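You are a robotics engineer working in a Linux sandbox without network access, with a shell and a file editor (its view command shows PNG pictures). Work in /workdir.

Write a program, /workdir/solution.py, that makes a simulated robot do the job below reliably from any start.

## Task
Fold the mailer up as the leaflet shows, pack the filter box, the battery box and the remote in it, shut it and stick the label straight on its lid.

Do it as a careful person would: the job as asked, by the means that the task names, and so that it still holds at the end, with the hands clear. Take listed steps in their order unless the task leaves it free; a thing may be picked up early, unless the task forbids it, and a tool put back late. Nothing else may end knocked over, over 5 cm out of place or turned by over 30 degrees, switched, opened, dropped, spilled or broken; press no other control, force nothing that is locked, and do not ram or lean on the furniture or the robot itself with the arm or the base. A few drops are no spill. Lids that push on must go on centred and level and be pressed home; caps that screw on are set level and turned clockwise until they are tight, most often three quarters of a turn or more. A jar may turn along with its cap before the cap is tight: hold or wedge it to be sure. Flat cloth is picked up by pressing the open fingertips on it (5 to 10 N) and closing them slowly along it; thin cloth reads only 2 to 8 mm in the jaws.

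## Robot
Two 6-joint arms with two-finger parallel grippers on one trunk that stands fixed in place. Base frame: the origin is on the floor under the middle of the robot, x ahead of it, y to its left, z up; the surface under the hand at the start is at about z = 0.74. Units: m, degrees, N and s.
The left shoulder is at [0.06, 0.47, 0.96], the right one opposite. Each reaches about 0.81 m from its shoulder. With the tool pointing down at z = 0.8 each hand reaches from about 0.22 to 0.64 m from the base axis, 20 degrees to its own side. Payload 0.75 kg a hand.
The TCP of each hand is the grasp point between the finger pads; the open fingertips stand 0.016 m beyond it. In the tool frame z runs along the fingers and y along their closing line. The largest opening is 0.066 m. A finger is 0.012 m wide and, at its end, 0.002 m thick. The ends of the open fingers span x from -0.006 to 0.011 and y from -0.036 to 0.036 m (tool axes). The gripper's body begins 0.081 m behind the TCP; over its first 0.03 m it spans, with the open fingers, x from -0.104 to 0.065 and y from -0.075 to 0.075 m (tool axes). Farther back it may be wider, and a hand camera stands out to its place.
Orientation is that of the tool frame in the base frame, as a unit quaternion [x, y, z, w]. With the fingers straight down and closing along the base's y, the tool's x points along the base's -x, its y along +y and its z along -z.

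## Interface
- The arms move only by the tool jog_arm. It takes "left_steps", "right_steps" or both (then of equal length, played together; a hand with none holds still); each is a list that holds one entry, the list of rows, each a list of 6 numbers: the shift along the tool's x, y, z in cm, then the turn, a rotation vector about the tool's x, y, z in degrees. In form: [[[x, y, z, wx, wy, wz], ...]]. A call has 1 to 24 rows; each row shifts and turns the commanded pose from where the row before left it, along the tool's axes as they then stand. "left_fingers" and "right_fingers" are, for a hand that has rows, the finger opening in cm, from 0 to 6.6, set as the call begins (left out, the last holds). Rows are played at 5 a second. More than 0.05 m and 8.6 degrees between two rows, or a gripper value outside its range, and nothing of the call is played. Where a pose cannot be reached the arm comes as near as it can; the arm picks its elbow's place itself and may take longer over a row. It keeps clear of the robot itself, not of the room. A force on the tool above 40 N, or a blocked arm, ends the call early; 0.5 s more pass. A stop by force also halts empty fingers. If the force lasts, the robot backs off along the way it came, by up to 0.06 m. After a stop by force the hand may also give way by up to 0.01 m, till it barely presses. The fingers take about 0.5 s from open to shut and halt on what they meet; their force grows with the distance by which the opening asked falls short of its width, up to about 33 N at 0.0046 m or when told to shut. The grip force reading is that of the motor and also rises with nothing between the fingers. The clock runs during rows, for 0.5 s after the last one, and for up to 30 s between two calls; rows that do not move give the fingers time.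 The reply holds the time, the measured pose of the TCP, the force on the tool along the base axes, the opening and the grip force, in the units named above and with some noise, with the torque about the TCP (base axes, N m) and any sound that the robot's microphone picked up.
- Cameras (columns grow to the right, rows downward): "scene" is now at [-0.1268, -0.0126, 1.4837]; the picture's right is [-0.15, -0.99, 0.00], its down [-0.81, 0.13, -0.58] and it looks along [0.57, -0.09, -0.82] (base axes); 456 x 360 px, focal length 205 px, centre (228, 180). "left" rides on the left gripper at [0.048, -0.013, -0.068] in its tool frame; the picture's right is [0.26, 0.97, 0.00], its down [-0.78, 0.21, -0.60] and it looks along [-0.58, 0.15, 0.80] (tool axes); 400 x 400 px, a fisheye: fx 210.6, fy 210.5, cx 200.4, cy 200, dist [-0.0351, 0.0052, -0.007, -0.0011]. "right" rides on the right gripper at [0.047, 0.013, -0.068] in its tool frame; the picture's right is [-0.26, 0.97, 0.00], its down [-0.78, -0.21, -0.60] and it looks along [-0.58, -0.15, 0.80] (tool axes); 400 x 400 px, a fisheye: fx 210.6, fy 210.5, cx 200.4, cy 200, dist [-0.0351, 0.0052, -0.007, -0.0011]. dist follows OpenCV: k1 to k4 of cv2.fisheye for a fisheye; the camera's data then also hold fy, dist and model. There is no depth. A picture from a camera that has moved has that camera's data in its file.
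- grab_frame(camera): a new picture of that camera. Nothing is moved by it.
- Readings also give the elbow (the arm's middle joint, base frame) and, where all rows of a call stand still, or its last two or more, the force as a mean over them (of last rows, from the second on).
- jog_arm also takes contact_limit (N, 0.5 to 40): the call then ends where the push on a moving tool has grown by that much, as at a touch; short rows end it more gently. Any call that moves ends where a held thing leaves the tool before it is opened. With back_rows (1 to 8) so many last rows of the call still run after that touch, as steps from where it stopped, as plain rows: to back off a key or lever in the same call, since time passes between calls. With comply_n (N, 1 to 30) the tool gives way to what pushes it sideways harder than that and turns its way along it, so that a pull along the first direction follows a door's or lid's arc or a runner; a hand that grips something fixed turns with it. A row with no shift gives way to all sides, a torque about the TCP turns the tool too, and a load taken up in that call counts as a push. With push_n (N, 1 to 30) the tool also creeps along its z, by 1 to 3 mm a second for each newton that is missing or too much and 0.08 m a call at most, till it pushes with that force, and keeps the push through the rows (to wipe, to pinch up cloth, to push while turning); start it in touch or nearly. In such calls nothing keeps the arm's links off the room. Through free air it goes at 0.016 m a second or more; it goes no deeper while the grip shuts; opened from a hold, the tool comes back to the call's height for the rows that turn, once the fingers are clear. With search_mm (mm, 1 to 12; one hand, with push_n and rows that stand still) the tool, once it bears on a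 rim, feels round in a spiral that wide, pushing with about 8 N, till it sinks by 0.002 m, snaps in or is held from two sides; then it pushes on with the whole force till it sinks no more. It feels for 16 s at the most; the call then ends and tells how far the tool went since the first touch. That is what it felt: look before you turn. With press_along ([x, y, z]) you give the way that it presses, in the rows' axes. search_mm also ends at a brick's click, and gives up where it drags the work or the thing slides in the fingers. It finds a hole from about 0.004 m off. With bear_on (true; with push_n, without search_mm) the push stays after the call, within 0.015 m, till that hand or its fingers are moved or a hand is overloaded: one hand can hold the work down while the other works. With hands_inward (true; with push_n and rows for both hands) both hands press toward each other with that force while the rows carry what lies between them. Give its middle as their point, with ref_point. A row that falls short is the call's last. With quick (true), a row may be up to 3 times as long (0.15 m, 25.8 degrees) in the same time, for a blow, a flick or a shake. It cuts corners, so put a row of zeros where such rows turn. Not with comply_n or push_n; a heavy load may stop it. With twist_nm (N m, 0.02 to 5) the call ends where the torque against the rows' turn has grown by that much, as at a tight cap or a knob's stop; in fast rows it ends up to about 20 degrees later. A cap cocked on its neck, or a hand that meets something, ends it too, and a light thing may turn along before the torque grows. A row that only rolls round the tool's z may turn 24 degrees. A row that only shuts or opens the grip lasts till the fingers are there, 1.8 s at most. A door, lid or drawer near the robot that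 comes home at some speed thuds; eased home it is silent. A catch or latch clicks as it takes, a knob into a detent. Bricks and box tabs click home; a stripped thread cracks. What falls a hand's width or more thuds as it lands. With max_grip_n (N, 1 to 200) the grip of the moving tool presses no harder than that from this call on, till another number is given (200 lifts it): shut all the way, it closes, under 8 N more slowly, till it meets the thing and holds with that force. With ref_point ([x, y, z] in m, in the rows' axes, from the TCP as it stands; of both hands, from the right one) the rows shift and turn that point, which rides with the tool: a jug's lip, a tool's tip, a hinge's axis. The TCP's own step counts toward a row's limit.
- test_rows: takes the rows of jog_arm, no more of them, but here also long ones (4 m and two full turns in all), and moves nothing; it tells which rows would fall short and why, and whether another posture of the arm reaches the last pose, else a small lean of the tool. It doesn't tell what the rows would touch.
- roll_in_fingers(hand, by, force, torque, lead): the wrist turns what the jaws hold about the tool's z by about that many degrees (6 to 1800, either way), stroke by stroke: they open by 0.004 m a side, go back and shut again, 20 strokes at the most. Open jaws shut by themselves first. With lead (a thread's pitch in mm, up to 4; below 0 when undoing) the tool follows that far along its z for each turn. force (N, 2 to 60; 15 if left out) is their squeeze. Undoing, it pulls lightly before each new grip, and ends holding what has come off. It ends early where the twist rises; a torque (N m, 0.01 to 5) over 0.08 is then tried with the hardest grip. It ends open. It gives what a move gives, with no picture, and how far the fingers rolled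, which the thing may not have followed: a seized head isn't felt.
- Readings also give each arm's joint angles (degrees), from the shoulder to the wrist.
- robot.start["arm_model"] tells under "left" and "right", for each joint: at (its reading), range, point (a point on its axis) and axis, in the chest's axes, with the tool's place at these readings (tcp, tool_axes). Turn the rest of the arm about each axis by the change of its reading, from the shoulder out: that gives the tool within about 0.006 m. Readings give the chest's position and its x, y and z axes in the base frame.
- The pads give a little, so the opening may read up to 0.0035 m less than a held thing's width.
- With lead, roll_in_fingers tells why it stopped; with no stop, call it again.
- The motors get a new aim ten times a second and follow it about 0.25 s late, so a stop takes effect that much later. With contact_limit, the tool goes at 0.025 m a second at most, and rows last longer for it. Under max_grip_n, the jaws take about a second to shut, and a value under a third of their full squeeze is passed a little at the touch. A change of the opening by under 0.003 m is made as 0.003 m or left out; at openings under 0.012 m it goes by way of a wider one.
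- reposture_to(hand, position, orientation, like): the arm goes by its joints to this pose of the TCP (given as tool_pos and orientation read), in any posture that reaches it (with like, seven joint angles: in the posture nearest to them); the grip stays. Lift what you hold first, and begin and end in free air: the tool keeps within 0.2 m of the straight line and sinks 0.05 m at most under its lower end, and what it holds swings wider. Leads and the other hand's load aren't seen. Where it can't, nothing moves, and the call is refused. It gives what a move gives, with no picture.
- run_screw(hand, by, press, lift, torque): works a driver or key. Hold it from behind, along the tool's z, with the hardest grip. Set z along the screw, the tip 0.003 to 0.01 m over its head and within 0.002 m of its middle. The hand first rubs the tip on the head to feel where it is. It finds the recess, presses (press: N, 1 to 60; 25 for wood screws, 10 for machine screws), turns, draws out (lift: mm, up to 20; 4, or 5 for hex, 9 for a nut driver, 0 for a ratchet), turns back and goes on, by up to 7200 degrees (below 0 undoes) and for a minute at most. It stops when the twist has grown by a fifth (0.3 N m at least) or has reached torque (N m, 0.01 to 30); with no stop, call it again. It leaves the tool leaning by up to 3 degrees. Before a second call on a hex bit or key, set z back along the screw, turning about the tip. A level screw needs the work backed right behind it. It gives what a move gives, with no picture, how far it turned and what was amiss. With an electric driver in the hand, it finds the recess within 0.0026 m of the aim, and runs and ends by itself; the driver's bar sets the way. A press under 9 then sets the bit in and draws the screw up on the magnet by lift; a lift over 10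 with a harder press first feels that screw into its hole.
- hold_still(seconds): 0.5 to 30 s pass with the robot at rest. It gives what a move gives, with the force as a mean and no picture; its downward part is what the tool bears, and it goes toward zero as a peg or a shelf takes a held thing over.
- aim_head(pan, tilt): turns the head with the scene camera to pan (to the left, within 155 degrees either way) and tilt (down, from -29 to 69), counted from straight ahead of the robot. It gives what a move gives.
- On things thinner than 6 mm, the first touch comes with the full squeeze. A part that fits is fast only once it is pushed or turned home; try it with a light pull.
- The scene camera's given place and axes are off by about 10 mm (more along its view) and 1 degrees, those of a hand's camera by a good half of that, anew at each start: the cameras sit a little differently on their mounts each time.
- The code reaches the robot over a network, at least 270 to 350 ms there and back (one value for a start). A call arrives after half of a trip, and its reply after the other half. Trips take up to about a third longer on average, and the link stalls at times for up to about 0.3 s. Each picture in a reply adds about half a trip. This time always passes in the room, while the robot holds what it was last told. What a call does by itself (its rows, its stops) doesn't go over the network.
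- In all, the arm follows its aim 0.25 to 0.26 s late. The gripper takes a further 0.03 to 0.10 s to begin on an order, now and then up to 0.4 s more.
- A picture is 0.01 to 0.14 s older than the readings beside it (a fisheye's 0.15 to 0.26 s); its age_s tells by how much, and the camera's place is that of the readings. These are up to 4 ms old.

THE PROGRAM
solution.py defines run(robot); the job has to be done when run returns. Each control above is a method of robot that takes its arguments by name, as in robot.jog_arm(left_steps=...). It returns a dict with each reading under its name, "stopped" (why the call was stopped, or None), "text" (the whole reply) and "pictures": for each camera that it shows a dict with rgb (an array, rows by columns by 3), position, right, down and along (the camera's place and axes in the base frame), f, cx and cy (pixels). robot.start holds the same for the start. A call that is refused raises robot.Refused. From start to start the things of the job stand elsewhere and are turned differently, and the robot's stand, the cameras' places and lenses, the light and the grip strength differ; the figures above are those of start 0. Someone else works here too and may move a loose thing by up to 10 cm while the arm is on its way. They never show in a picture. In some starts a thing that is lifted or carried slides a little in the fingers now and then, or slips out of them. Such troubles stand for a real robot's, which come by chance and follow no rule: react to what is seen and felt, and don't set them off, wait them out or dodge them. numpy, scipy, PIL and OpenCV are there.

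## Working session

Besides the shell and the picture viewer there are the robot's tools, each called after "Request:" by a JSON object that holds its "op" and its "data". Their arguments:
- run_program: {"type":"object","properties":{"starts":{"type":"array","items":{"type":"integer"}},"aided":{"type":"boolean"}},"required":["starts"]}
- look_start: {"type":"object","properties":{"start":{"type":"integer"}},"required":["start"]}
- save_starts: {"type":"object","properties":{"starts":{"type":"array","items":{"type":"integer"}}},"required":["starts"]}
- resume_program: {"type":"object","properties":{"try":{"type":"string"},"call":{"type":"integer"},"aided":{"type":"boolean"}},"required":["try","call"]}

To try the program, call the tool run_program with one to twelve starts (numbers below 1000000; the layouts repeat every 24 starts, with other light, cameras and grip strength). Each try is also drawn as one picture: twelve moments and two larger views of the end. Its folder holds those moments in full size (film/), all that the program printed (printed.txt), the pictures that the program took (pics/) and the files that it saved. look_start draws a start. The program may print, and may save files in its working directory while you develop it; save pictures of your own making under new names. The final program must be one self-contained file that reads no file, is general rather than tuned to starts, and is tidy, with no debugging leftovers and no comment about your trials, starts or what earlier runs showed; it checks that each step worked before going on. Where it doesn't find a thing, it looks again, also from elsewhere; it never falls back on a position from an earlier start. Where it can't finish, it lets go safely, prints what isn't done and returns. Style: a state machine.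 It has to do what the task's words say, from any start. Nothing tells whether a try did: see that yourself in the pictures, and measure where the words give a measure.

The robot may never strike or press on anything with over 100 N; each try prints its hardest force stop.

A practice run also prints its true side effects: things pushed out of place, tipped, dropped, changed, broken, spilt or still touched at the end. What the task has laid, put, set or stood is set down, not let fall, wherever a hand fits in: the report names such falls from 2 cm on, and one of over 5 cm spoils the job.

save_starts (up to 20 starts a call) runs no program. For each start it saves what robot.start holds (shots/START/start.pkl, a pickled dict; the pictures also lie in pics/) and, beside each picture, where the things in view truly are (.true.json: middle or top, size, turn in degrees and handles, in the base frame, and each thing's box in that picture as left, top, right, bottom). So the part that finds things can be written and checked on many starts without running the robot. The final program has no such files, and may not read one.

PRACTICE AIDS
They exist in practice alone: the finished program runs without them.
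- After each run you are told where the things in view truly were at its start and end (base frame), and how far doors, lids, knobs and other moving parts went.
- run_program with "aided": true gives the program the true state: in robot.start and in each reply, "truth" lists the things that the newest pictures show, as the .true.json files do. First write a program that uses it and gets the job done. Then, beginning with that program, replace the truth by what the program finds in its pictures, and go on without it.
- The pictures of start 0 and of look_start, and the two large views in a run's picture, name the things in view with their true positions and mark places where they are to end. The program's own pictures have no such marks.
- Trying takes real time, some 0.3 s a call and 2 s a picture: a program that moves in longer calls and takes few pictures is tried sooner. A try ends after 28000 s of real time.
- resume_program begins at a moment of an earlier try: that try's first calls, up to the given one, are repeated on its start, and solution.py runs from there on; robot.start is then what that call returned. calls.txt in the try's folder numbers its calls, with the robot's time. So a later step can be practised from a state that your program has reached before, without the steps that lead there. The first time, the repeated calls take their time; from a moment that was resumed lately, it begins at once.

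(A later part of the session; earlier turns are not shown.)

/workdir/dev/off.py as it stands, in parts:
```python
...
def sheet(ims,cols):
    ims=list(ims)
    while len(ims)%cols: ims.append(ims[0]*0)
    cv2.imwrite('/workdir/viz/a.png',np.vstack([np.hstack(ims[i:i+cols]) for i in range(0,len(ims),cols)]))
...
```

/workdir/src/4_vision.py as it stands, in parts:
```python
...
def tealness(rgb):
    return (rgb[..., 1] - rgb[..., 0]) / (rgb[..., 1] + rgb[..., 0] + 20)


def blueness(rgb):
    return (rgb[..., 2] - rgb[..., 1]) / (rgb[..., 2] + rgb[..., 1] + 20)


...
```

```bash
cd /workdir && cat src/7_job.py
```

```text
# ---------------------------------------------------------------------------------------------
# The job
# ---------------------------------------------------------------------------------------------

BOARD_Z, FEEDER_Z = TABLE_Z + 8, TABLE_Z + 75
GENTLE_GRIP = 8
LABEL_SEAT = at(0, -10, 64.3)

# Where each thing goes in the mailer, and how the hand tilts and leans to clear lid and walls.
Seat = namedtuple("Seat", "size looks_right x y tilt lean")
SEATS = {"filter box": Seat((58, 50, 16), looks_yellow, -3, 34, 12, 9),
         "battery box": Seat((36, 56, 17), looks_orange, 26, -26, 27, -4),
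         "remote": Seat((35.5, 52.5, 17), looks_dark, -16, -26, 3, -4)}


def label_grip(slope, peel=0):
    """The pose, on the label, of the hand that holds its near left corner bent up."""
    return about((0, 15, 0), rx(peel)) @ at(-8, 32) @ ry(slope) @ at(-9) @ tool(-25, 90, -90)


class Job(Bench):
    """The steps of the job. Each raises Trouble unless it has seen or felt that it worked."""

    def __init__(self, robot):
        super().__init__(robot)
        self.goods = {name: Block(name, seat.size, BOARD_Z + seat.size[2], seat.looks_right)
                      for name, seat in SEATS.items()}
        self.label = Block("label", (70, 90, 0), FEEDER_Z, looks_white)

    def calibrate(self):
        """Look at the flat blank from many sides, to learn the arms and the cameras."""
        views = self.eyes.take(*Eyes.CAMERAS)
        for hand in HANDS:
            self.watch(hand)
        views += self.eyes.take(*Eyes.CAMERAS)
        for hand, s in SIDE.items():
            for x, y, z, azimuth, tilt, roll in (
                    (380, 150, 880, 0, 18, 90), (430, 110, 860, -90, 70, 0), (400, 60, 830, -90, 45, 0),
                    (380, 50, 830, -90, 40, -90), (360, 30, 840, -90, 24, -180),
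                    (380, 70, 830, 0, -15, -90)):
                self.arms.swing(hand, at(x, s * y - 20, z) @ tool(s * azimuth, tilt, s * roll))
                views += self.eyes.take(hand)
            self.watch(hand)
        self.box.search(views)
        self.eyes.calibrate(views, self.box)
        self.room = Room(views, self.box)

    def blank_is_square(self):
        return close_to(self.box.pose, self.room.place(400, -20, {}), 35, 14)

    def square_blank(self):
        """Drag the blank with a finger of each hand until it lies square before the robot.

        The finger that goes farther presses harder, so that the blank turns about the other.
        """
        goal = self.room.place(400, -20, {})
        spots = grid(range(-90 if self.box.angle["front"] < 5 else -30, 200, 15), range(-60, 61, 15))
        spots = np.vstack([spots, grid((-25, 0, 25), (-120, -105, 105, 120))])
        spots = np.column_stack([spots, np.full(len(spots), 2)])
        touch = {}
        for hand, s in SIDE.items():
            cost = sum(norm(apply(pose, spots) - (390, pose[1, 3] + 120 * s, BASE_Z), axis=1) ** 2
                       for pose in (self.box.pose, goal))
            touch[hand] = (at(*spots[cost.argmin()]) @ rz(-heading(self.box.pose) / 2)
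                           @ tool(-70 * s, 20, -90 * s))
            self.arms.swing(hand, self.box.pose @ at(z=70) @ touch[hand], gap=OPEN)
        self.check_place()
        above = {hand: [at(z=70) @ touch[hand]] for hand in HANDS}
        for hand in HANDS:
            self.trace(hand, *above[hand], at(z=10) @ touch[hand], gap=0)
            self.way_out[hand] = 70
        travel = {hand: ((goal - self.box.pose) @ touch[hand])[:3, 3] for hand in HANDS}
        push = {hand: 4 + 10 * norm(travel[hand]) / max(1, *map(norm, travel.values())) for hand in HANDS}
        drag = {hand: push[hand] * (0.45 * unit(travel[hand]) - (0, 0, 1)) for hand in HANDS}
        way = self.room.way(self.box.pose, goal, {})
        self.trace_together({hand: [touch[hand], pressing(touch[hand], push[hand])] for hand in HANDS}, 4)
        self.arms.move_together({hand: [Waypoint(place @ touch[hand], drag[hand]) for place in way]
                                 for hand in HANDS}, step=5)
        self.box.pose = goal
        self.trace_together({hand: [touch[hand]] + above[hand] for hand in HANDS})
        for hand in HANDS:
            self.way_out[hand] = 0
            self.watch(hand)
        self.look()
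        require(self.blank_is_square(), "the blank did not follow the fingers")

    def lift_front_wall(self):
        """Crack the front crease: one fingertip stands on the base, the other lifts the edge."""
        require(self.blank_is_square(), "the blank has been moved", Undone)
        if self.box.angle["front"] > 10.5:
            return
        y = np.clip(-90 - self.box.pose[1, 3], -72, -35)

        def at_edge(shift, z):
            return at(-114 + shift, y, z) @ tool(0, 6, 90) @ at(y=OPEN / 2)

        def pivoted(angle, z=HALF_CARD):
            return at(-48, y, z) @ tool(0, 2 - angle, 90) @ at(y=-OPEN / 2)

        self.press(LEFT, at(-20, y + 85, 2.5) @ tool(-90, 45, -90), 12)
        self.approach(RIGHT, at_edge(-5, 6), 30, OPEN)
        self.trace(RIGHT, at_edge(-5, -HALF_CARD), pressing(at_edge(-5, -HALF_CARD), 2),
                   pressing(at_edge(4, -HALF_CARD), 2, 4), step=2)
        pushed = (inv(self.box.pose) @ self.arms.pose(RIGHT) - at_edge(0, 0))[0, 3]
        self.box.pose = self.box.pose @ at(pushed)
        self.trace(RIGHT, pressing(pivoted(0), 3, 2), pressing(pivoted(0), 22, 4))
        require(self.arms.fingers(RIGHT, 0, force=15) > 55, "the fingers missed the front edge")
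        self.trace(RIGHT, *[pressing(pivoted(angle), 22, 5) for angle in (*range(3, 34, 3), 33, 28, 23)],
                   pressing(pivoted(16), 12, 3))
        self.trace(RIGHT, pivoted(16), pivoted(16, 20), pivoted(10, 60), gap=OPEN, max_grip_n=200)
        self.trace(LEFT, self.aim(LEFT), at(0, 50, 40) @ self.aim(LEFT))
        self.confirm("front", 14, 10.5)
        for hand in HANDS:
            self.withdraw(hand)

    def fold_front_wall(self):
        """Push the lifted front wall up and far over, so that it springs back to upright."""
        require(self.blank_is_square() and self.box.angle["front"] > 8, "the blank has been moved", Undone)
        presser = at(15, 45, 2.5) @ tool(-90, 45, -90)

        def pushing(angle):
            radius, height = (61.5, 16) if angle < 78 else (np.interp(angle, (78, 130), (45.5, 52)), 0)
            contact = apply(at(-WALL_X, -30) @ ry(angle), (-radius, 0, -HALF_CARD))
            return at(*contact) @ rx(8) @ tool(0, 12, 90) @ at(0, OPEN / 2, height)

        self.press(LEFT, presser, 20, 60)
        start = self.box.angle["front"]
        self.approach(RIGHT, at(-6) @ pushing(start), 60, OPEN)
        self.trace(RIGHT, *[pressing(pushing(angle), 0, 3 * sin(angle + 30))
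                            for angle in np.arange(start, 136, 6)], step=5)
        self.trace(RIGHT, pressing(pushing(143), 3), pressing(pushing(152), 14), step=5)
        self.arms.wait(8)
        self.trace(RIGHT, *map(pushing, range(140, 69, -10)))
        for hand in HANDS:
            self.withdraw(hand)
            self.watch(hand)
        for side in SIDE:
            self.box.expect(f"{side} front ear", -12)
        self.confirm("front", 83, 72)

    def fold_back_wall(self):
        """Take the back wall by its left ear and turn it far over, so that it stays upright."""
        turn = tool(-115, 90, -90)

        def on_ear(angle):
            angles = {"back": angle, "left back ear": np.interp(angle, (20, 80, 115, 141), (45, 0, 0, -25))}
            return fold(np.eye(4), angles)["left back ear"] @ at(88, 100) @ turn

        def scooping(y):
            return at(88, y, 38) @ rx(45) @ turn

        self.hold(RIGHT, "front")
        place = self.room.place(360, 0, self.box.angle)
        self.slide(RIGHT, place @ rz(5 - place[1, 3] / 12))
        self.arms.swing(LEFT, moved_to(self.box.pose @ scooping(0), self.home(LEFT)), True, gap=OPEN)
        start = self.box.angle["back"]
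        if start < 35:
            start, down, grip = 10, self.tip_up(RIGHT, 24, 6), at(z=36 * sin(start)) @ scooping(96)
        else:
            down, grip = self.aim(RIGHT), on_ear(start)
        self.trace(LEFT, at(y=69) @ grip @ at(z=-30), step=25)
        self.way_out[LEFT] = 70
        self.trace(LEFT, at(y=69) @ grip, grip)
        self.pinch(LEFT, "back ear")
        self.trace_together({LEFT: [on_ear(start)], RIGHT: [down]})
        self.trace(LEFT, *map(on_ear, np.linspace(start, 90, 17)[1:]))
        self.withdraw(RIGHT, 30)
        self.watch(RIGHT)
        self.trace(LEFT, *map(on_ear, range(96, 145, 4)))
        self.arms.wait(8)
        self.trace(LEFT, *map(on_ear, range(136, 83, -4)))
        self.withdraw(LEFT, 30)
        self.watch(LEFT)
        self.box.expect("front", 83, 4)
        self.box.expect("left back ear", 0)
        self.confirm("back", 80, 65)

    def fold_ear(self, side, wall):
        """Fold an ear in, while the other hand keeps its wall from giving way."""
        name, s = f"{side} {wall} ear", SIDE[side]
        self.bring(OTHER[side], "lid" if name == "left back ear" else "front", 30 - 40 * s)
        if wall == "front":
            out = self.sweep(side, name, -72, tool(-90 * s, 48), 30, 20, 33, distance=60)
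        else:
            out = self.sweep(side, name, 78, tool(-90 * s, 62), 30, 13, 33)
        self.trace(side, *out, gap=33)
        self.withdraw(side)
        self.confirm(name, 100, 80)

    def raise_side(self, side):
        """Get a finger under a side of the blank, raise its outer wall and bend the rest inward."""
        s, holder = SIDE[side], OTHER[side]
        turn = tool(-72 * s, 46)

        def finger(y, z):
            return at(-20, s * y, z) @ turn

        def raising(angle):
            return finger(WALL_Y + 112 * cos(angle) + 3 * sin(angle), 112 * sin(angle) - 3 * cos(angle))

        def bending(angle):
            return finger(WALL_Y - 49 * sin(angle) + 3 * cos(angle), 63 + 49 * cos(angle) + 3 * sin(angle))

        self.bring(holder, "front", 30 - 40 * s)
        self.approach(side, finger(240, 90), 30, 0)
        down = self.tip_up(holder, 40, 12)
        self.trace(side, finger(230, 62), finger(198, 62))
        self.trace_together({side: [raising(34)] * 2, holder: [down, pressing(down, 8)]})
        self.trace(side, *map(raising, range(40, 91, 5)), *map(bending, range(10, 101, 10)))
        self.arms.wait(4)
        self.way_out[side] = 70
        self.withdraw(side)
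        self.trace(holder, pressing(down, 3))
        self.arms.clicks = 0
        self.box.expect(f"{side} top", 47)
        self.box.expect(f"{side} inner", 5)
        self.confirm(f"{side} outer", 50, 30)

    def roll_side(self, side):
        """Roll the inner wall down over the ears, and work it home till its tab clicks.

        An ear holds the inner wall up unless the ear's own wall stands upright.
        """
        s, holder = SIDE[side], OTHER[side]

        def inner_finger(y, z, gap, lean=0):
            return at(0, s * y, z) @ rx(-s * lean) @ at(y=s * gap / 2) @ tool(0, 16, 180)

        if self.arms.clicks:
            self.expect_side(side, 90, 80, 99, 1)
            return
        self.bring(holder, "lid" if side == LEFT else "front", 30 - 20 * s)
        self.approach(side, inner_finger(128, 105, 58, 22), 50, 58)
        self.way_out[side] = 80
        self.trace(side, *[inner_finger(y, z, 58, lean) for y, z, lean in (
            (110, 95, 22), (86, 67, 22), (70, 67, 22), (56, 68, 20), (40, 65, 16))])
        for angle in range(10, 91, 10):
            radius, lean = np.interp(angle, (0, 30, 60, 90), (43, 47, 55, 46)), max(16 - angle / 4, 0)
            y = 81.4 - radius * cos(angle) - HALF_CARD * sin(angle)
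            gap = (np.interp(angle, (0, 60, 90), (97, 96, 90.2)) - y) / cos(lean)
            self.trace(side, inner_finger(y, 63 - radius * sin(angle) + 2 * cos(angle), gap, lean), gap=gap)
        self.box.expect(f"{side} inner", 60)
        require(5 < self.arms.fingers(side, 0) < 14, f"the {side} inner wall slipped away")
        self.expect_side(side, 90, 80, 99, 1)
        high, low = inner_finger(77, 28, 16), inner_finger(77, 12, 16)
        for attempt in range(4):
            if self.arms.clicks:
                break
            self.trace(side, low, low, high, gap=16, max_grip_n=200)
            if attempt:
                self.arms.fingers(side, 0, force=7)
                self.hold(holder, "front" if self.holding[holder] == "lid" else "lid")
            self.arms.fingers(side, 0, force=10)
            self.trace(side, pressing(high, 4), pressing(low, 4), step=3)
            self.trace(side, low, low, low, gap=0, max_grip_n=200)
        if not self.arms.clicks:
            self.expect_side(side, 52, 50, 65, 10)
            raise Trouble(f"the {side} wall did not click home")
        self.withdraw(side, 30)
        self.look()

    def expect_side(self, side, outer, top, inner, doubt):
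        angles = {"outer": outer, "top": top, "inner": inner, "front ear": 90, "back ear": 90}
        for name, angle in angles.items():
            self.box.expect(f"{side} {name}", angle, doubt)

    def is_packed(self, name):
        x, y, _ = (inv(self.box.pose) @ self.goods[name].pose)[:3, 3]
        return abs(x) < WALL_X - 10 and abs(y) < WALL_Y - 15

    def grip_for(self, name):
        """The pose of the hand that holds a thing, in the thing's frame."""
        tilt = SEATS[name].tilt
        return at(6 * sin(tilt), 0, 4 * sin(tilt) - 13) @ tool(0, tilt, 180)

    def pick_up(self, name):
        """Take one of the things to be packed in the left hand."""
        thing, grip = self.goods[name], self.grip_for(name)
        self.stand_back()
        self.find(LEFT, thing)
        if self.is_packed(name):
            return
        if 0 < thing.pose[1, 3] - self.box.pose[1, 3] < 245:
            self.bring(RIGHT, "lid", thing.pose[1, 3] - 260)
        card = self.box.surface(self.box.pose)

        def cost(turns):
            pose = thing.pose @ rz(turns.sum()) @ grip
            return (sum(awkwardness(LEFT, at(z=z) @ pose, card) for z in (0, 160))
                    + 0.5 * abs(turns[1]) - pose[0, 0])

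        turned = rz(min(grid((0, 180), range(-15, 16, 3)), key=cost).sum()) @ grip
        self.arms.swing(LEFT, at(z=160) @ thing.pose @ turned, False)
        for height in (90, 35):
            self.arms.move(LEFT, at(z=height) @ thing.pose @ turned)
            self.way_out[LEFT] = 100
            require(thing.fit(self.eyes.take(LEFT), thing.pose, 3) > 0.25, f"the {name} has been moved")
        self.arms.move(LEFT, at(z=22) @ thing.pose @ turned, thing.pose @ turned, step=5)
        gap = self.arms.fingers(LEFT, 0, GENTLE_GRIP)
        if abs(gap - thing.size[1]) > 5:
            self.arms.fingers(LEFT, OPEN)
            raise Trouble(f"the fingers missed the {name}")
        self.carry(LEFT, thing.pose @ turned)
        self.arms.move(LEFT, at(z=160) @ thing.pose @ turned, step=15)

    def check_load(self, name):
        if self.arms.gap(LEFT) < 12:
            self.carrier = None
            raise Undone(f"the {name} slipped out of the fingers")

    def pack(self, name):
        """Set the carried thing down in its place on the mailer's floor."""
        if not self.carrier:
            require(self.is_packed(name), f"the {name} is not in the mailer", Undone)
            return
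        thing, seat, grip = self.goods[name], SEATS[name], self.grip_for(name)
        height = HALF_CARD + thing.size[2] + thing.size[1] / 2 * abs(sin(seat.lean))
        place = at(seat.x, seat.y, height) @ rx(seat.lean)
        above = at(-12, 0, 80) @ place
        if self.holding[RIGHT] or not close_to(self.box.pose, self.room.place(365, 30, self.box.angle), 25, 10):
            self.arms.swing(LEFT, moved_to(self.arms.aim[LEFT].pose, self.home(LEFT) + (0, 90, 0)))
            self.bring(RIGHT, "lid", 30)
            self.let_go()
            self.watch(RIGHT)
        self.arms.swing(LEFT, moved_to(self.box.pose @ place @ grip, self.home(LEFT)), False)
        self.trace(LEFT, above @ grip, step=15)
        views = self.check_place()
        self.check_load(name)
        if thing.fit(views, self.arms.pose(LEFT) @ inv(grip)) > 0.25:
            grip = at(-(inv(self.arms.pose(LEFT) @ inv(grip)) @ thing.pose)[0, 3]) @ grip
        self.way_out[LEFT] = 80
        self.trace(LEFT, at(z=60) @ place @ grip, at(z=12) @ place @ grip)
        self.trace(LEFT, place @ grip, step=3)
        self.check_load(name)
        self.arms.fingers(LEFT, thing.size[1] + 6.5, GENTLE_GRIP)
        self.carrier = None
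        self.trace(LEFT, at(z=60) @ place @ grip, above @ grip)
        self.way_out[LEFT] = 0
        views = self.look()
        seen = thing.fit(views, self.box.pose @ at(seat.x, seat.y, HALF_CARD + thing.size[2]))
        require(seen > 0.15 and self.is_packed(name), f"the {name} is not in the mailer", Undone)
        self.withdraw(LEFT, OPEN)

    def fold_tuck(self):
        """Fold the tuck flap in, while the left hand holds the lid upright."""
        self.bring(LEFT, "lid", 0, 15)
        self.trace(RIGHT, *self.sweep(RIGHT, "tuck", -25, tool(90, 35, 180), 42, 12, 60, 10, 55, 34), gap=60)
        self.withdraw(RIGHT)
        self.watch(RIGHT)
        self.confirm("tuck", 60, 35)

    def fold_wings(self):
        """Fold the lid's wings in. The hand that pinches the first holds the lid for the second."""
        self.bring(LEFT, "lid", 0, 15)
        ways_out = {RIGHT: self.sweep(RIGHT, "right wing", 165, tool(90, 75), 38, 25, 56, 8)}
        self.box.expect("right wing", 172)
        self.withdraw(LEFT, 20)
        ways_out[LEFT] = self.sweep(LEFT, "left wing", 165, tool(-90, 75), 38, 25, 56, 8, squeeze=14)
        for side in HANDS:
            self.trace(side, *ways_out[side], gap=56)
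            self.withdraw(side)
            self.watch(side)
            self.box.expect(f"{side} wing", 97)
        for side in HANDS:
            self.confirm(f"{side} wing", 97, 80)

    def shut_lid(self):
        """Swing the lid down with one finger, while the other guides the tuck flap inside."""
        gap = 36

        def astride(angle, back, lean, clear=0):
            contact = apply(at(WALL_X, 5, 62.8) @ ry(-angle), (HALF_CARD + clear, 0, 99.5 - back))
            return at(*contact) @ ry(-lean) @ tool(90, 17) @ at(6, gap / 2)

        def closing(angle, clear=0):
            return astride(angle, np.interp(angle, (0, 45, 68, 90), (14, 30, 30, 10)),
                           np.interp(angle, (0, 45, 68, 90), (0, 12, 35, 5)), clear)

        self.press(LEFT, at(15, 85, 65) @ tool(-90, 35, -90), 22, 50)
        start = np.clip(self.box.angle["lid"], 0, 50)
        self.approach(RIGHT, at(z=14) @ closing(start, 8), 55, gap)
        self.trace(RIGHT, closing(start, 6), *map(closing, np.linspace(start, 90, 24)), step=5)
        self.box.expect("lid", 90)
        self.trace(RIGHT, pressing(closing(90), 20))
        self.arms.wait(2)
        self.trace(RIGHT, closing(90), at(z=50) @ closing(90))
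        self.stand_back()
        for name in ("tuck", "left wing", "right wing"):
            self.box.expect(name, 95, 0.3)
        self.confirm("lid", 90, 86)

    def peel_label(self):
        """Pinch a corner of the label where it juts out of the feeder, and peel it off sideways."""
        label = self.label
        self.find(RIGHT, label)
        if label.pose[0, 0] < 0:
            label.pose = label.pose @ rz(180)

        def lower_finger(x, z, gap=OPEN):
            return label.pose @ at(x, 0, z) @ label_grip(70 - 10 * gap / OPEN) @ at(y=-gap / 2)

        self.arms.swing(RIGHT, lower_finger(-25, 45))
        require(label.fit(self.eyes.take(RIGHT), label.pose) > 0.2, "the label has been moved")
        self.way_out[RIGHT] = 40
        self.arms.move(RIGHT, lower_finger(-27, -5), lower_finger(-19.5, -22), lower_finger(-14, -10), step=4)
        for x, z, gap in ((-11, -7, 44), (-8, -4, 22), (0, 0, 0)):
            self.arms.move(RIGHT, *[lower_finger(x, z, gap)] * 3, gap=gap)
        peeling = ((1, 70, 0), (2, 73, 12), (2, 75, 24), (35, 75, 24))
        self.arms.move(RIGHT, *[label.pose @ at(z=z) @ label_grip(*turns) for z, *turns in peeling], step=2)
        self.arms.move(RIGHT, label.pose @ at(30, 0, 110) @ label_grip(70), step=6)
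        self.carry(RIGHT, label.pose @ label_grip(70))

    def lay_label(self):
        """Lay the label on the lid, far edge first, and hold it down while the fingers let go."""
        slope, droop = 45, 5
        presser = LABEL_SEAT @ at(22, 29, 1) @ tool(-138, 42)

        def laying(angle):
            return at(47 - 47 * cos(angle), 0, 47 * sin(angle)) @ label_grip(slope)

        self.arms.swing(RIGHT, self.box.pose @ LABEL_SEAT @ at(0, -40, 50) @ laying(slope))
        self.trace(RIGHT, LABEL_SEAT @ at(z=20) @ laying(slope))
        self.arms.swing(LEFT, self.box.pose @ at(40, 50, 70) @ presser, gap=OPEN)
        views = self.check_place()
        hanging = self.arms.pose(RIGHT) @ inv(at(2) @ label_grip(0)) @ about((-12, 0, 0), ry(droop))
        if self.label.fit(views, hanging, tilt_doubt=3) < 0.15:
            self.carrier = None
            raise Undone("the label is not in the fingers")
        seat = LABEL_SEAT @ inv(level(inv(hanging) @ self.label.pose))
        self.trace(RIGHT, *[seat @ at(z=z) @ laying(slope) for z in (20, 0)],
                   *[seat @ laying(angle) for angle in range(slope, -4, -6)], step=3)
        self.trace(LEFT, at(z=25) @ presser, gap=0)
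        self.trace(LEFT, presser, pressing(presser, 18), step=4)
        self.trace(RIGHT, *[seat @ at(3) @ laying(0)] * 3, gap=8)
        self.carrier = None
        self.trace(RIGHT, seat @ at(-28) @ laying(0), step=2)
        self.trace(RIGHT, seat @ at(-28, -20, 70) @ laying(0))
        self.withdraw(RIGHT)
        self.watch(RIGHT)
        self.trace(LEFT, presser, at(z=30) @ presser)

    def press_label(self):
        """Press the label on all over, and see that it lies straight on the shut lid."""
        for x, y in grid((24, 0, -24), (30, 0, -30)):
            spot = LABEL_SEAT @ at(x, y, 1) @ tool(-115, 42)
            self.trace(LEFT, at(z=12) @ spot, spot, pressing(spot, 10), pressing(spot, 10), spot,
                       at(z=12) @ spot, gap=0)
        self.stand_back()
        views = self.look()
        seat = self.box.pose @ LABEL_SEAT
        seen = self.label.fit(views, seat)
        require(seen > 0.15 and close_to(self.label.pose, seat, 20, 8), "the label does not lie straight")


# ---------------------------------------------------------------------------------------------
# The state machine
# ---------------------------------------------------------------------------------------------

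ATTEMPTS = 5
State = namedtuple("State", "name action arguments panels", defaults=((), ()))
STATES = [
    State("find the blank", Job.calibrate),
    State("square the blank", Job.square_blank),
    State("lift the front wall", Job.lift_front_wall, (), ["front"]),
    State("fold the front wall", Job.fold_front_wall, (), ["front"]),
    State("fold the back wall", Job.fold_back_wall, (), ["back"]),
    *[state for side in HANDS for state in (
        State(f"fold the {side} back ear", Job.fold_ear, (side, "back"), [f"{side} back ear"]),
        State(f"fold the {side} front ear", Job.fold_ear, (side, "front"), [f"{side} front ear"]),
        State(f"raise the {side} wall", Job.raise_side, (side,), [f"{side} outer"]),
        State(f"roll the {side} wall in", Job.roll_side, (side,)))],
    *[state for name in SEATS for state in (
        State(f"pick up the {name}", Job.pick_up, (name,)),
        State(f"pack the {name}", Job.pack, (name,)))],
    State("fold the tuck flap", Job.fold_tuck, (), ["tuck"]),
    State("fold the wings", Job.fold_wings, (), ["left wing", "right wing"]),
    State("shut the lid", Job.shut_lid, (), ["lid"]),
    State("peel the label off", Job.peel_label),
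    State("lay the label on the lid", Job.lay_label),
    State("press the label on", Job.press_label),
]


def trouble_in(name, action, *arguments):
    """Run an action. Returns the trouble that it met, or None."""
    try:
        action(*arguments)
    except Trouble as trouble:
        print(f"Trying to {name}: {trouble}.")
        return trouble
    return None


def transition(job, index, failures):
    """Run one state and return the next: onward if it worked, else the same or the one before."""
    state = STATES[index]
    trouble = trouble_in(state.name, state.action, job, *state.arguments)
    if trouble is None:
        return index + 1
    failures[index] += 1
    trouble_in("stand back", job.recover, state.panels)
    return index - 1 if isinstance(trouble, Undone) else index


def run(robot):
    job = Job(robot)
    index, failures = 0, Counter()
    while index < len(STATES) and failures[index] < ATTEMPTS:
        index = transition(job, index, failures)
    if job.carrier:
        trouble_in("put back what is carried", job.put_back)
    if index < len(STATES):
        print("Not done:", "; ".join(state.name for state in STATES[index:]))
    else:
        print("The mailer is folded, packed, shut and labelled.")
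```

```bash
cd /workdir && cat dev/off.py | head -120; cat dev/mr; ls runs/078_start52 runs/078_start52/pics | tail -70; tail -60 runs/078_start52/calls.txt | cut -c1-160
```

```text
"""offline helpers: logs -> views"""
from main import *
import main,pickle,glob,time,json
np.set_printoptions(precision=2,suppress=True,linewidth=200)
TRUE={'front':'front wall','back':'back wall','lid':'lid','tuck':'tuck flap'}
for h in HANDS: TRUE.update({f'{h} {a}':f'{h} {b}' for a,b in [('front ear','front ear'),('back ear','back ear'),('outer','outer wall'),('top','wall top'),('inner','inner wall'),('wing','lid wing')]})
def short(n): return ''.join(w[0] for w in n.split()) if ' ' in n else n
def rundir(r,st=''): return sorted(glob.glob(f'/workdir/runs/{int(r):03d}_start{"*" if st=="" else st}'))[0]
def load(r,st=''): return pickle.load(open(rundir(r,st)+'/log.pkl','rb'))
def bare():
    a=Arms.__new__(Arms); a.offset={h:np.zeros(6) for h in HANDS}; return Eyes(a)
def view(eyes,p): eyes.arms.reading=p['state']; return eyes.locate(View(p['cam'],p,eyes.arms))
def starttruth(s):
    T={}
    for c in ['scene','left','right']:
        for t in json.load(open(f'/workdir/shots/{s}/pics/000_{c}.true.json'))['things']: T[t['name']]=t
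    return T
def startviews(s):
    S=pickle.load(open(f'/workdir/shots/{s}/start.pkl','rb')); e=bare()
    return e,[view(e,dict(S['pictures'][c],cam=c,state=S)) for c in Eyes.CAMERAS]
def draw(v,frames=None,tag='',S=500,pts=None):
    im=np.clip(v.rgb[...,::-1],0,255); im=(255*(im/255.)**0.75).astype(np.uint8); o=np.array([0,0]); n=400
    if v.name=='scene':
        n=220; o=np.clip((v.project(np.array([[400,0,760.]]))[0]-n/2).astype(int),0,(456-n,360-n)); im=im[o[1]:o[1]+n,o[0]:o[0]+n]
    k=S/n; im=cv2.resize(im,(S,S),interpolation=cv2.INTER_CUBIC)
    if frames:
        X=RIM.placed(frames,RIM.points,True); c=v.camera[:3,3]; X=X[distance_to_card(frames,c,unit(X-c))>norm(X-c,axis=1)-2]; u=v.project(X)
        for a,ok in zip(u,v.sees(u)): cv2.circle(im,tuple(((a-o+.5)*k).astype(int)),1,(0,0,255) if ok else (0,200,255),-1)
    if pts is not None:
        for a in v.project(pts): cv2.circle(im,tuple(((a-o+.5)*k).astype(int)),1,(255,0,255),-1)
    if v.name!='scene': im=np.ascontiguousarray(im[::-1,::-1])
    cv2.putText(im,tag,(5,18),0,0.55,(0,255,255),2); return im
def sheet(ims,cols):
    ims=list(ims)
    while len(ims)%cols: ims.append(ims[0]*0)
    cv2.imwrite('/workdir/viz/a.png',np.vstack([np.hstack(ims[i:i+cols]) for i in range(0,len(ims),cols)]))
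def groups(r):
    """(tag, views, truth so far) of an old-style log on start 2"""
    e=bare(); e.arms.offset,e.mount=pickle.load(open('/workdir/viz/cal2.pkl','rb')); T={}
    for k,g in itertools.groupby(load(r),lambda p:(p['tag'],p['state']['clock'])):
        g=list(g)
        for p in g: T.update(p['truth'])
        yield k[0],[view(e,p) for p in g],dict(T),e
def truebox(T,base={}):
    b=Box(); m=T['mailer']; b.pose=at(m['centre'][0]*1000+5,m['centre'][1]*1000-1,BASE_Z)@rz(m['yaw']+90)
    for n in HINGES: b.angle[n]=T.get('mailer '+TRUE[n],{}).get('now',base.get(n,0))
    return b
def newviews(r,st,idx):
    L=load(r,st); e=bare(); e.arms.offset,e.mount=pickle.load(open(rundir(r,st)+'/cal.pkl','rb')); return L,e,[view(e,L[i]) for i in idx]
def pics(r,st,idx,S=400,box=False):
    L,e,V=newviews(r,st,idx); out=[]
    for i,v in zip(idx,V):
        B=[p['box'] for p in L[i:i+3] if 'box' in p]; out.append(draw(v,fold(B[0]['pose'],B[0]['angle']) if box and B else None,f'{st}:{i}',S))
    return out
@lru_cache(None)
def hpts(g):
    out=[]
    for H in hand_parts(g):
        V=H.points; E={tuple(sorted((s[i],s[i-1]))) for s in H.simplices for i in range(3)}
        out.append(np.vstack([np.linspace(V[a],V[b],int(norm(V[a]-V[b])/25)+2) for a,b in E]))
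    return np.vstack(out),np.repeat(range(6),[len(o) for o in out])
PN=['f+','f-','rail','cam','brk','wrist']
def hdist(g,Y):
    d=np.array([(Y@H.equations[:,:3].T+H.equations[:,3]).max(1) for H in hand_parts(g)]); i,k=np.unravel_index(d.argmin(),d.shape); return d[i,k],i,k
def hh(A,ga,B,gb): return min(hdist(ga,apply(inv(A)@B,hpts(gb)[0]))[0],hdist(gb,apply(inv(B)@A,hpts(ga)[0]))[0])
#!/bin/bash
# mr [run,start,call] < body
/workdir/dev/build
{ cat <<F
import sys; sys.path.insert(0,'/workdir/dev')
from rec import *
def run(robot): session(robot,body,${1:+(}${1:-None}${1:+)})
def body(j):
F
sed 's/^/    /'; } > /workdir/solution.py
502_scene.json
502_scene.png
503_left.json
503_left.png
504_right.json
504_right.png
512_left.json
512_left.png
514_left.json
514_left.png
516_left.json
516_left.png
518_left.json
518_left.png
520_left.json
520_left.png
528_scene.json
528_scene.png
529_left.json
529_left.png
530_right.json
530_right.png
538_left.json
538_left.png
540_left.json
540_left.png
542_left.json
542_left.png
544_left.json
544_left.png
546_left.json
546_left.png
554_scene.json
554_scene.png
555_left.json
555_left.png
556_right.json
556_right.png
564_left.json
564_left.png
566_left.json
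566_left.png
568_left.json
568_left.png
570_left.json
570_left.png
572_left.json
572_left.png
580_scene.json
580_scene.png
581_left.json
581_left.png
582_right.json
582_right.png
590_left.json
590_left.png
592_left.json
592_left.png
594_left.json
594_left.png
596_left.json
596_left.png
600_left.json
600_left.png
607_scene.json
607_scene.png
608_left.json
608_left.png
609_right.json
609_right.png
515 1112.0 s jog_arm
516 1113.7 s jog_arm
517 1115.3 s jog_arm
518 1117.0 s jog_arm
519 1117.4 s grab_frame
520 1117.9 s grab_frame
521 1118.5 s grab_frame
522 1120.5 s jog_arm
523 1122.2 s jog_arm
524 1123.9 s jog_arm
525 1125.6 s jog_arm
526 1127.5 s jog_arm
527 1129.2 s jog_arm
528 1135.0 s jog_arm
529 1135.4 s grab_frame
530 1138.0 s jog_arm
531 1138.3 s grab_frame
532 1141.2 s jog_arm
533 1141.6 s grab_frame
534 1145.4 s jog_arm
535 1145.8 s grab_frame
536 1150.2 s jog_arm
537 1150.5 s grab_frame
538 1152.5 s jog_arm
539 1155.4 s jog_arm
540 1161.1 s jog_arm
541 1162.8 s jog_arm
542 1164.5 s jog_arm
543 1166.2 s jog_arm
544 1167.9 s jog_arm
545 1168.3 s grab_frame
546 1168.8 s grab_frame
547 1169.4 s grab_frame
548 1171.4 s jog_arm
549 1173.1 s jog_arm
550 1174.8 s jog_arm
551 1176.5 s jog_arm
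552 1178.2 s jog_arm
553 1179.9 s jog_arm
554 1185.6 s jog_arm
555 1186.0 s grab_frame
556 1188.5 s jog_arm
557 1188.9 s grab_frame
558 1191.7 s jog_arm
559 1192.1 s grab_frame
560 1195.9 s jog_arm
561 1196.3 s grab_frame
562 1202.3 s jog_arm
563 1203.8 s jog_arm
564 1205.7 s jog_arm
565 1206.1 s grab_frame
566 1209.7 s jog_arm
567 1211.2 s jog_arm
568 1215.4 s jog_arm
569 1217.2 s jog_arm
570 1218.9 s jog_arm
571 1220.6 s jog_arm
572 1221.0 s grab_frame
573 1221.5 s grab_frame
574 1222.0 s grab_frame
```

```bash
cd /workdir && ls runs/078_start52/pics/*.png | xargs -n1 basename | awk -F_ '$1>470 && $1<522' | tr '\n' ' '; cat runs/078_start52/pics/512_left.json; cat dev/rec.py; dev/py <<'E'
d='/workdir/runs/078_start52/pics/'
fs=[f for f in sorted(glob.glob(d+'*left.png')) if 484<int(f.split('/')[-1][:3])<516]
ims=[cv2.imread(f) for f in fs]
for im,f in zip(ims,fs): cv2.putText(im,f[-12:],(5,18),0,0.5,(0,255,255),1)
sheet(ims,3)
E
```

```text
472_left.png 474_left.png 476_left.png 479_scene.png 480_left.png 481_right.png 485_scene.png 486_left.png 487_right.png 489_scene.png 490_left.png 491_right.png 495_left.png 502_scene.png 503_left.png 504_right.png 512_left.png 514_left.png 516_left.png 518_left.png 520_left.png {"position": [0.3949, 0.3719, 1.0823], "right": [-0.203, 0.979, -0.016], "down": [0.804, 0.176, 0.568], "along": [0.5589, 0.1024, -0.8229], "f": 210.6, "cx": 200.4, "cy": 200.0, "fy": 210.5, "dist": [-0.0351, 0.0052, -0.007, -0.0011], "model": "fisheye", "age_s": 0.221}"""recording wrapper for practice runs"""
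from off import *
import sys,traceback,copy,os
LOG=[]; TRUTH={}; SHOWN={}; N=[0]; MARK={}; ST={}
def where(): return '/'.join(f.name for f in traceback.extract_stack() if f.filename.endswith('main.py') and f.name not in('run','look','transition','check_place','trace','move','move_together','play','bring'))
def hook():
    call=Arms.call
    def c(s,name,**k):
        N[0]+=1
        r=call(s,name,**k); TRUTH.update({t['name']:t for t in r.get('truth',[])})
        if name=='grab_frame':
            p=dict(r['pictures'][k['camera']],cam=k['camera'],state={a:b for a,b in s.reading.items() if a not in('pictures','truth','text','arm_model')},truth=dict(TRUTH),tag=where(),n=N[0]); LOG.append(p)
            x=[l for l in r['text'].split('\n') if 'heard' in l]
        else: x=[l for l in r['text'].split('\n') if not l.startswith(('clock','left_','right_','chest','head','left joints','right joints','stops so far')) and (name=='jog_arm' or 'heard' in l)]
        if x: print('   !',where(),' '.join(x)[:170])
        return r
    Arms.call=c
    wait=Arms.wait; fingers=Arms.fingers
    def w(s,t): wait(s,t); print(f'   gaps {s.gap(LEFT):.1f} {s.gap(RIGHT):.1f} d',*[(s.pose(h)-s.aim[h].pose)[:3,3].round().astype(int) for h in HANDS])
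    def g(s,hand,gap,force=200): r=fingers(s,hand,gap,force); print(f'   {hand} gap {r:.1f}'); return r
    Arms.wait=w; Arms.fingers=g
    fit=Box.fit
    def f(b,views,unsure=(),**k):
        before=copy.deepcopy(b.__dict__); fit(b,views,unsure,**k); LOG[-1].update(before=before,box=copy.deepcopy(b.__dict__)); m=TRUTH.get('mailer'); o=''
        if m:
            o=f" e({b.pose[0,3]-1000*m['centre'][0]:.0f},{b.pose[1,3]-1000*m['centre'][1]:.0f},{heading(b.pose)-m['yaw']-90:.0f})"+(f" tilt{m['tilt']}" if m['tilt'] else '')
            for n in HINGES:
                t=TRUTH.get('mailer '+TRUE[n],{}).get('now',0); old=SHOWN.get(n,(0,0))
                if abs(t-old[0])>2.5 or abs(b.angle[n]-old[1])>5: o+=f' {short(n)}={t:.0f}'+(f'[{b.angle[n]:.0f}]' if abs(t-b.angle[n])>3 else ''); SHOWN[n]=(t,b.angle[n])
        print(f"{len(LOG)-1} {where()} ({b.pose[0,3]:.0f},{b.pose[1,3]:.0f},{heading(b.pose):.0f}) a{100*b.agreement(views):.0f}"+o)
    Box.fit=f
def mark(j,name):
    r=j.arms.robot; j.arms.robot=None; MARK[N[0]]=pickle.dumps((j.__dict__,TRUTH)); j.arms.robot=r; print(f"== {name} call {N[0]} t{j.arms.reading['clock']:.0f}")
def session(robot,body,resume=None):
    if type(robot).__name__=='Fake': return body(robot.job(Job(robot)))
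    sys.stdout=open('out.txt','w',buffering=1); hook(); blockhook()
    if resume:
        if not isinstance(resume[0],int):
            def far(r):
                a=pickle.loads(pickle.load(open(rundir(*r[:2])+'/marks.pkl','rb'))[r[2]])[0]['arms'].reading
                return abs(a['clock']-robot.start['clock'])+sum(1000*norm(np.subtract(a[h+'_tool_pos'],robot.start[h+'_tool_pos'])) for h in HANDS)
            resume=min(resume,key=far)
        ST['resume']=resume
        j=Job.__new__(Job); d,T=pickle.loads(pickle.load(open(rundir(*resume[:2])+'/marks.pkl','rb'))[resume[2]]); j.__dict__=d; TRUTH.update(T); j.arms.robot=robot; N[0]=resume[2]; j.arms.reading=robot.start
    else: j=Job(robot)
    try: body(j)
    except Exception as e:
        print('EXC',[f'{f.name}:{f.lineno}' for f in traceback.extract_tb(e.__traceback__)][2:],repr(e)); j.box.fit(j.eyes.take(*Eyes.CAMERAS))
    finally:
        mark(j,'end'); pickle.dump(LOG,open('log.pkl','wb')); pickle.dump(MARK,open('marks.pkl','wb')); pickle.dump((j.arms.offset,j.eyes.mount),open('cal.pkl','wb'))
def steps(j,*names):
    for n in names:
        n=n.split(); mark(j,' '.join(n)); getattr(j,n[0])(*n[1:])
def verbose(j,*names,split=0):
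    play=Arms.play
    def p(s,paths,**k):
        try: play(s,paths,**k)
        finally:
            fr=[f for f in traceback.extract_stack() if f.name in names]
            if fr and not any(w in where() for w in('approach','withdraw','swing')):
                o=f'  .{fr[0].name[:6]}:{fr[0].lineno}'
                for h in (HANDS if fr[0].name in('shut_lid','lay_label','lift_front_wall') else paths):
                    o+=f" {h[0]}{(inv(j.box.pose)@s.pose(h))[:3,3].round().astype(int)} d{(s.pose(h)-s.aim[h].pose)[:3,3].round(1)} g{s.gap(h):.1f} F{norm(s.reading[h+'_wrist_force']):.0f}"
                for c in HANDS: s.call('grab_frame',camera=c)
                for n in HINGES:
                    t=TRUTH.get('mailer '+TRUE[n],{}).get('now',0); old=SHOWN.get(n,(0,0))
                    if abs(t-old[0])>1.5: o+=f' {short(n)}={t:.0f}'; SHOWN[n]=(t,old[1])
                m=TRUTH['mailer']; o+=f" box({j.box.pose[0,3]-1000*m['centre'][0]:.0f},{j.box.pose[1,3]-1000*m['centre'][1]:.0f},{heading(j.box.pose)-m['yaw']-90:.0f},t{m['tilt']})"
                if 'label' in fr[0].name: m=TRUTH['label']; o+=f" label{(1000*np.array(m['centre'])).round().astype(int)} {m['yaw']} t{m['tilt']}"
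                print(len(LOG)-1,re.sub(' +',' ',o))
    Arms.play=p
    trace=Bench.trace
    def t(s,hand,*route,**k):
        if traceback.extract_stack()[-2].name in names and split:
            n=1 if len(route)<7 else split
            for i in range(0,len(route),n): trace(s,hand,*route[i:i+n],**k)
        else: trace(s,hand,*route,**k)
    Bench.trace=t

def go(j,first='find',last='press the label',tries=2):
    idx=lambda w:[w in s.name for s in STATES].index(True)
    i=idx(first); F=Counter()
    while i<=idx(last) and F[i]<tries: mark(j,STATES[i].name); i=transition(j,i,F)
def blockhook():
    fit=Block.fit
    def f(b,views,guess,*a,**k):
        q=fit(b,views,guess,*a,**k); t=TRUTH.get(b.name); LOG[-1].setdefault('blocks',[]).append((b.name,guess,b.pose))
        if t and '<lambda>' not in where():
            print(f"{len(LOG)-1} {where()} {b.name[:6]} q{q:.2f} e{(b.pose[:3,3]-1000*np.array(t['centre'])-(0,0,b.size[2]/2)).round().astype(int)} {(heading(b.pose)-t['yaw']+(90 if b.name=='filter box' else 0))%180-90:.0f} tilt{t['tilt']} moved{difference(guess,b.pose).round().astype(int)}")
        return q
    Block.fit=f
```

View /workdir/viz/a.png

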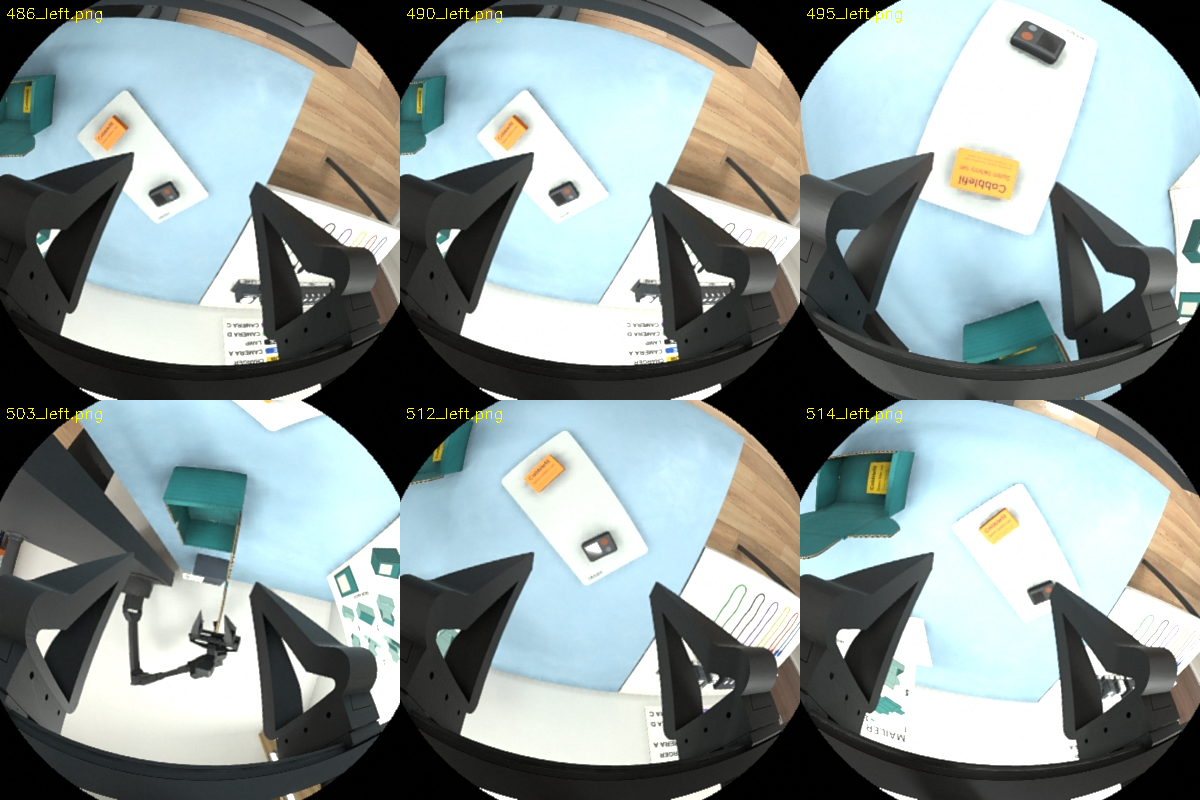

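```bash
cd /workdir && ls runs/*/log.pkl | awk -F/ '{print $2}' | tail -50 | tr '\n' ' '; dev/py <<'E'
d='/workdir/runs/078_start52/pics/'
for f,(x,y) in (('495_left',(185,172)),('514_left',(198,126)),('512_left',(145,73)),('490_left',(112,133)),('514_left',(77,77)),('514_left',(30,80))):
    im=cv2.imread(d+f+'.png')[...,::-1].astype(float); c=np.median(im[y-5:y+6,x-5:x+6].reshape(-1,3),0); print(f,c,round(tealness(c),2),round(blueness(c),2))
E
```

```text
066_start8 067_start0 067_start1 067_start10 067_start12 067_start13 067_start14 067_start17 067_start18 067_start2 067_start21 067_start6 067_start8 068_start0 069_start6 070_start0 071_start0 072_start6 073_start11 073_start21 073_start23 073_start6 074_start11 074_start15 074_start16 074_start19 074_start20 074_start22 074_start23 074_start3 074_start4 074_start5 074_start7 074_start9 075_start20 075_start4 075_start5 075_start7 076_start24 076_start25 076_start26 076_start30 076_start32 076_start34 076_start36 076_start37 076_start38 076_start41 076_start42 076_start45 495_left [255. 210. 108.] -0.09 -0.3
514_left [255. 221. 122.] -0.07 -0.27
512_left [255. 184.  92.] -0.15 -0.31
490_left [255. 200. 106.] -0.12 -0.29
514_left [185. 159.  45.] -0.07 -0.51
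514_left [32. 86. 86.] 0.39 0.0
```

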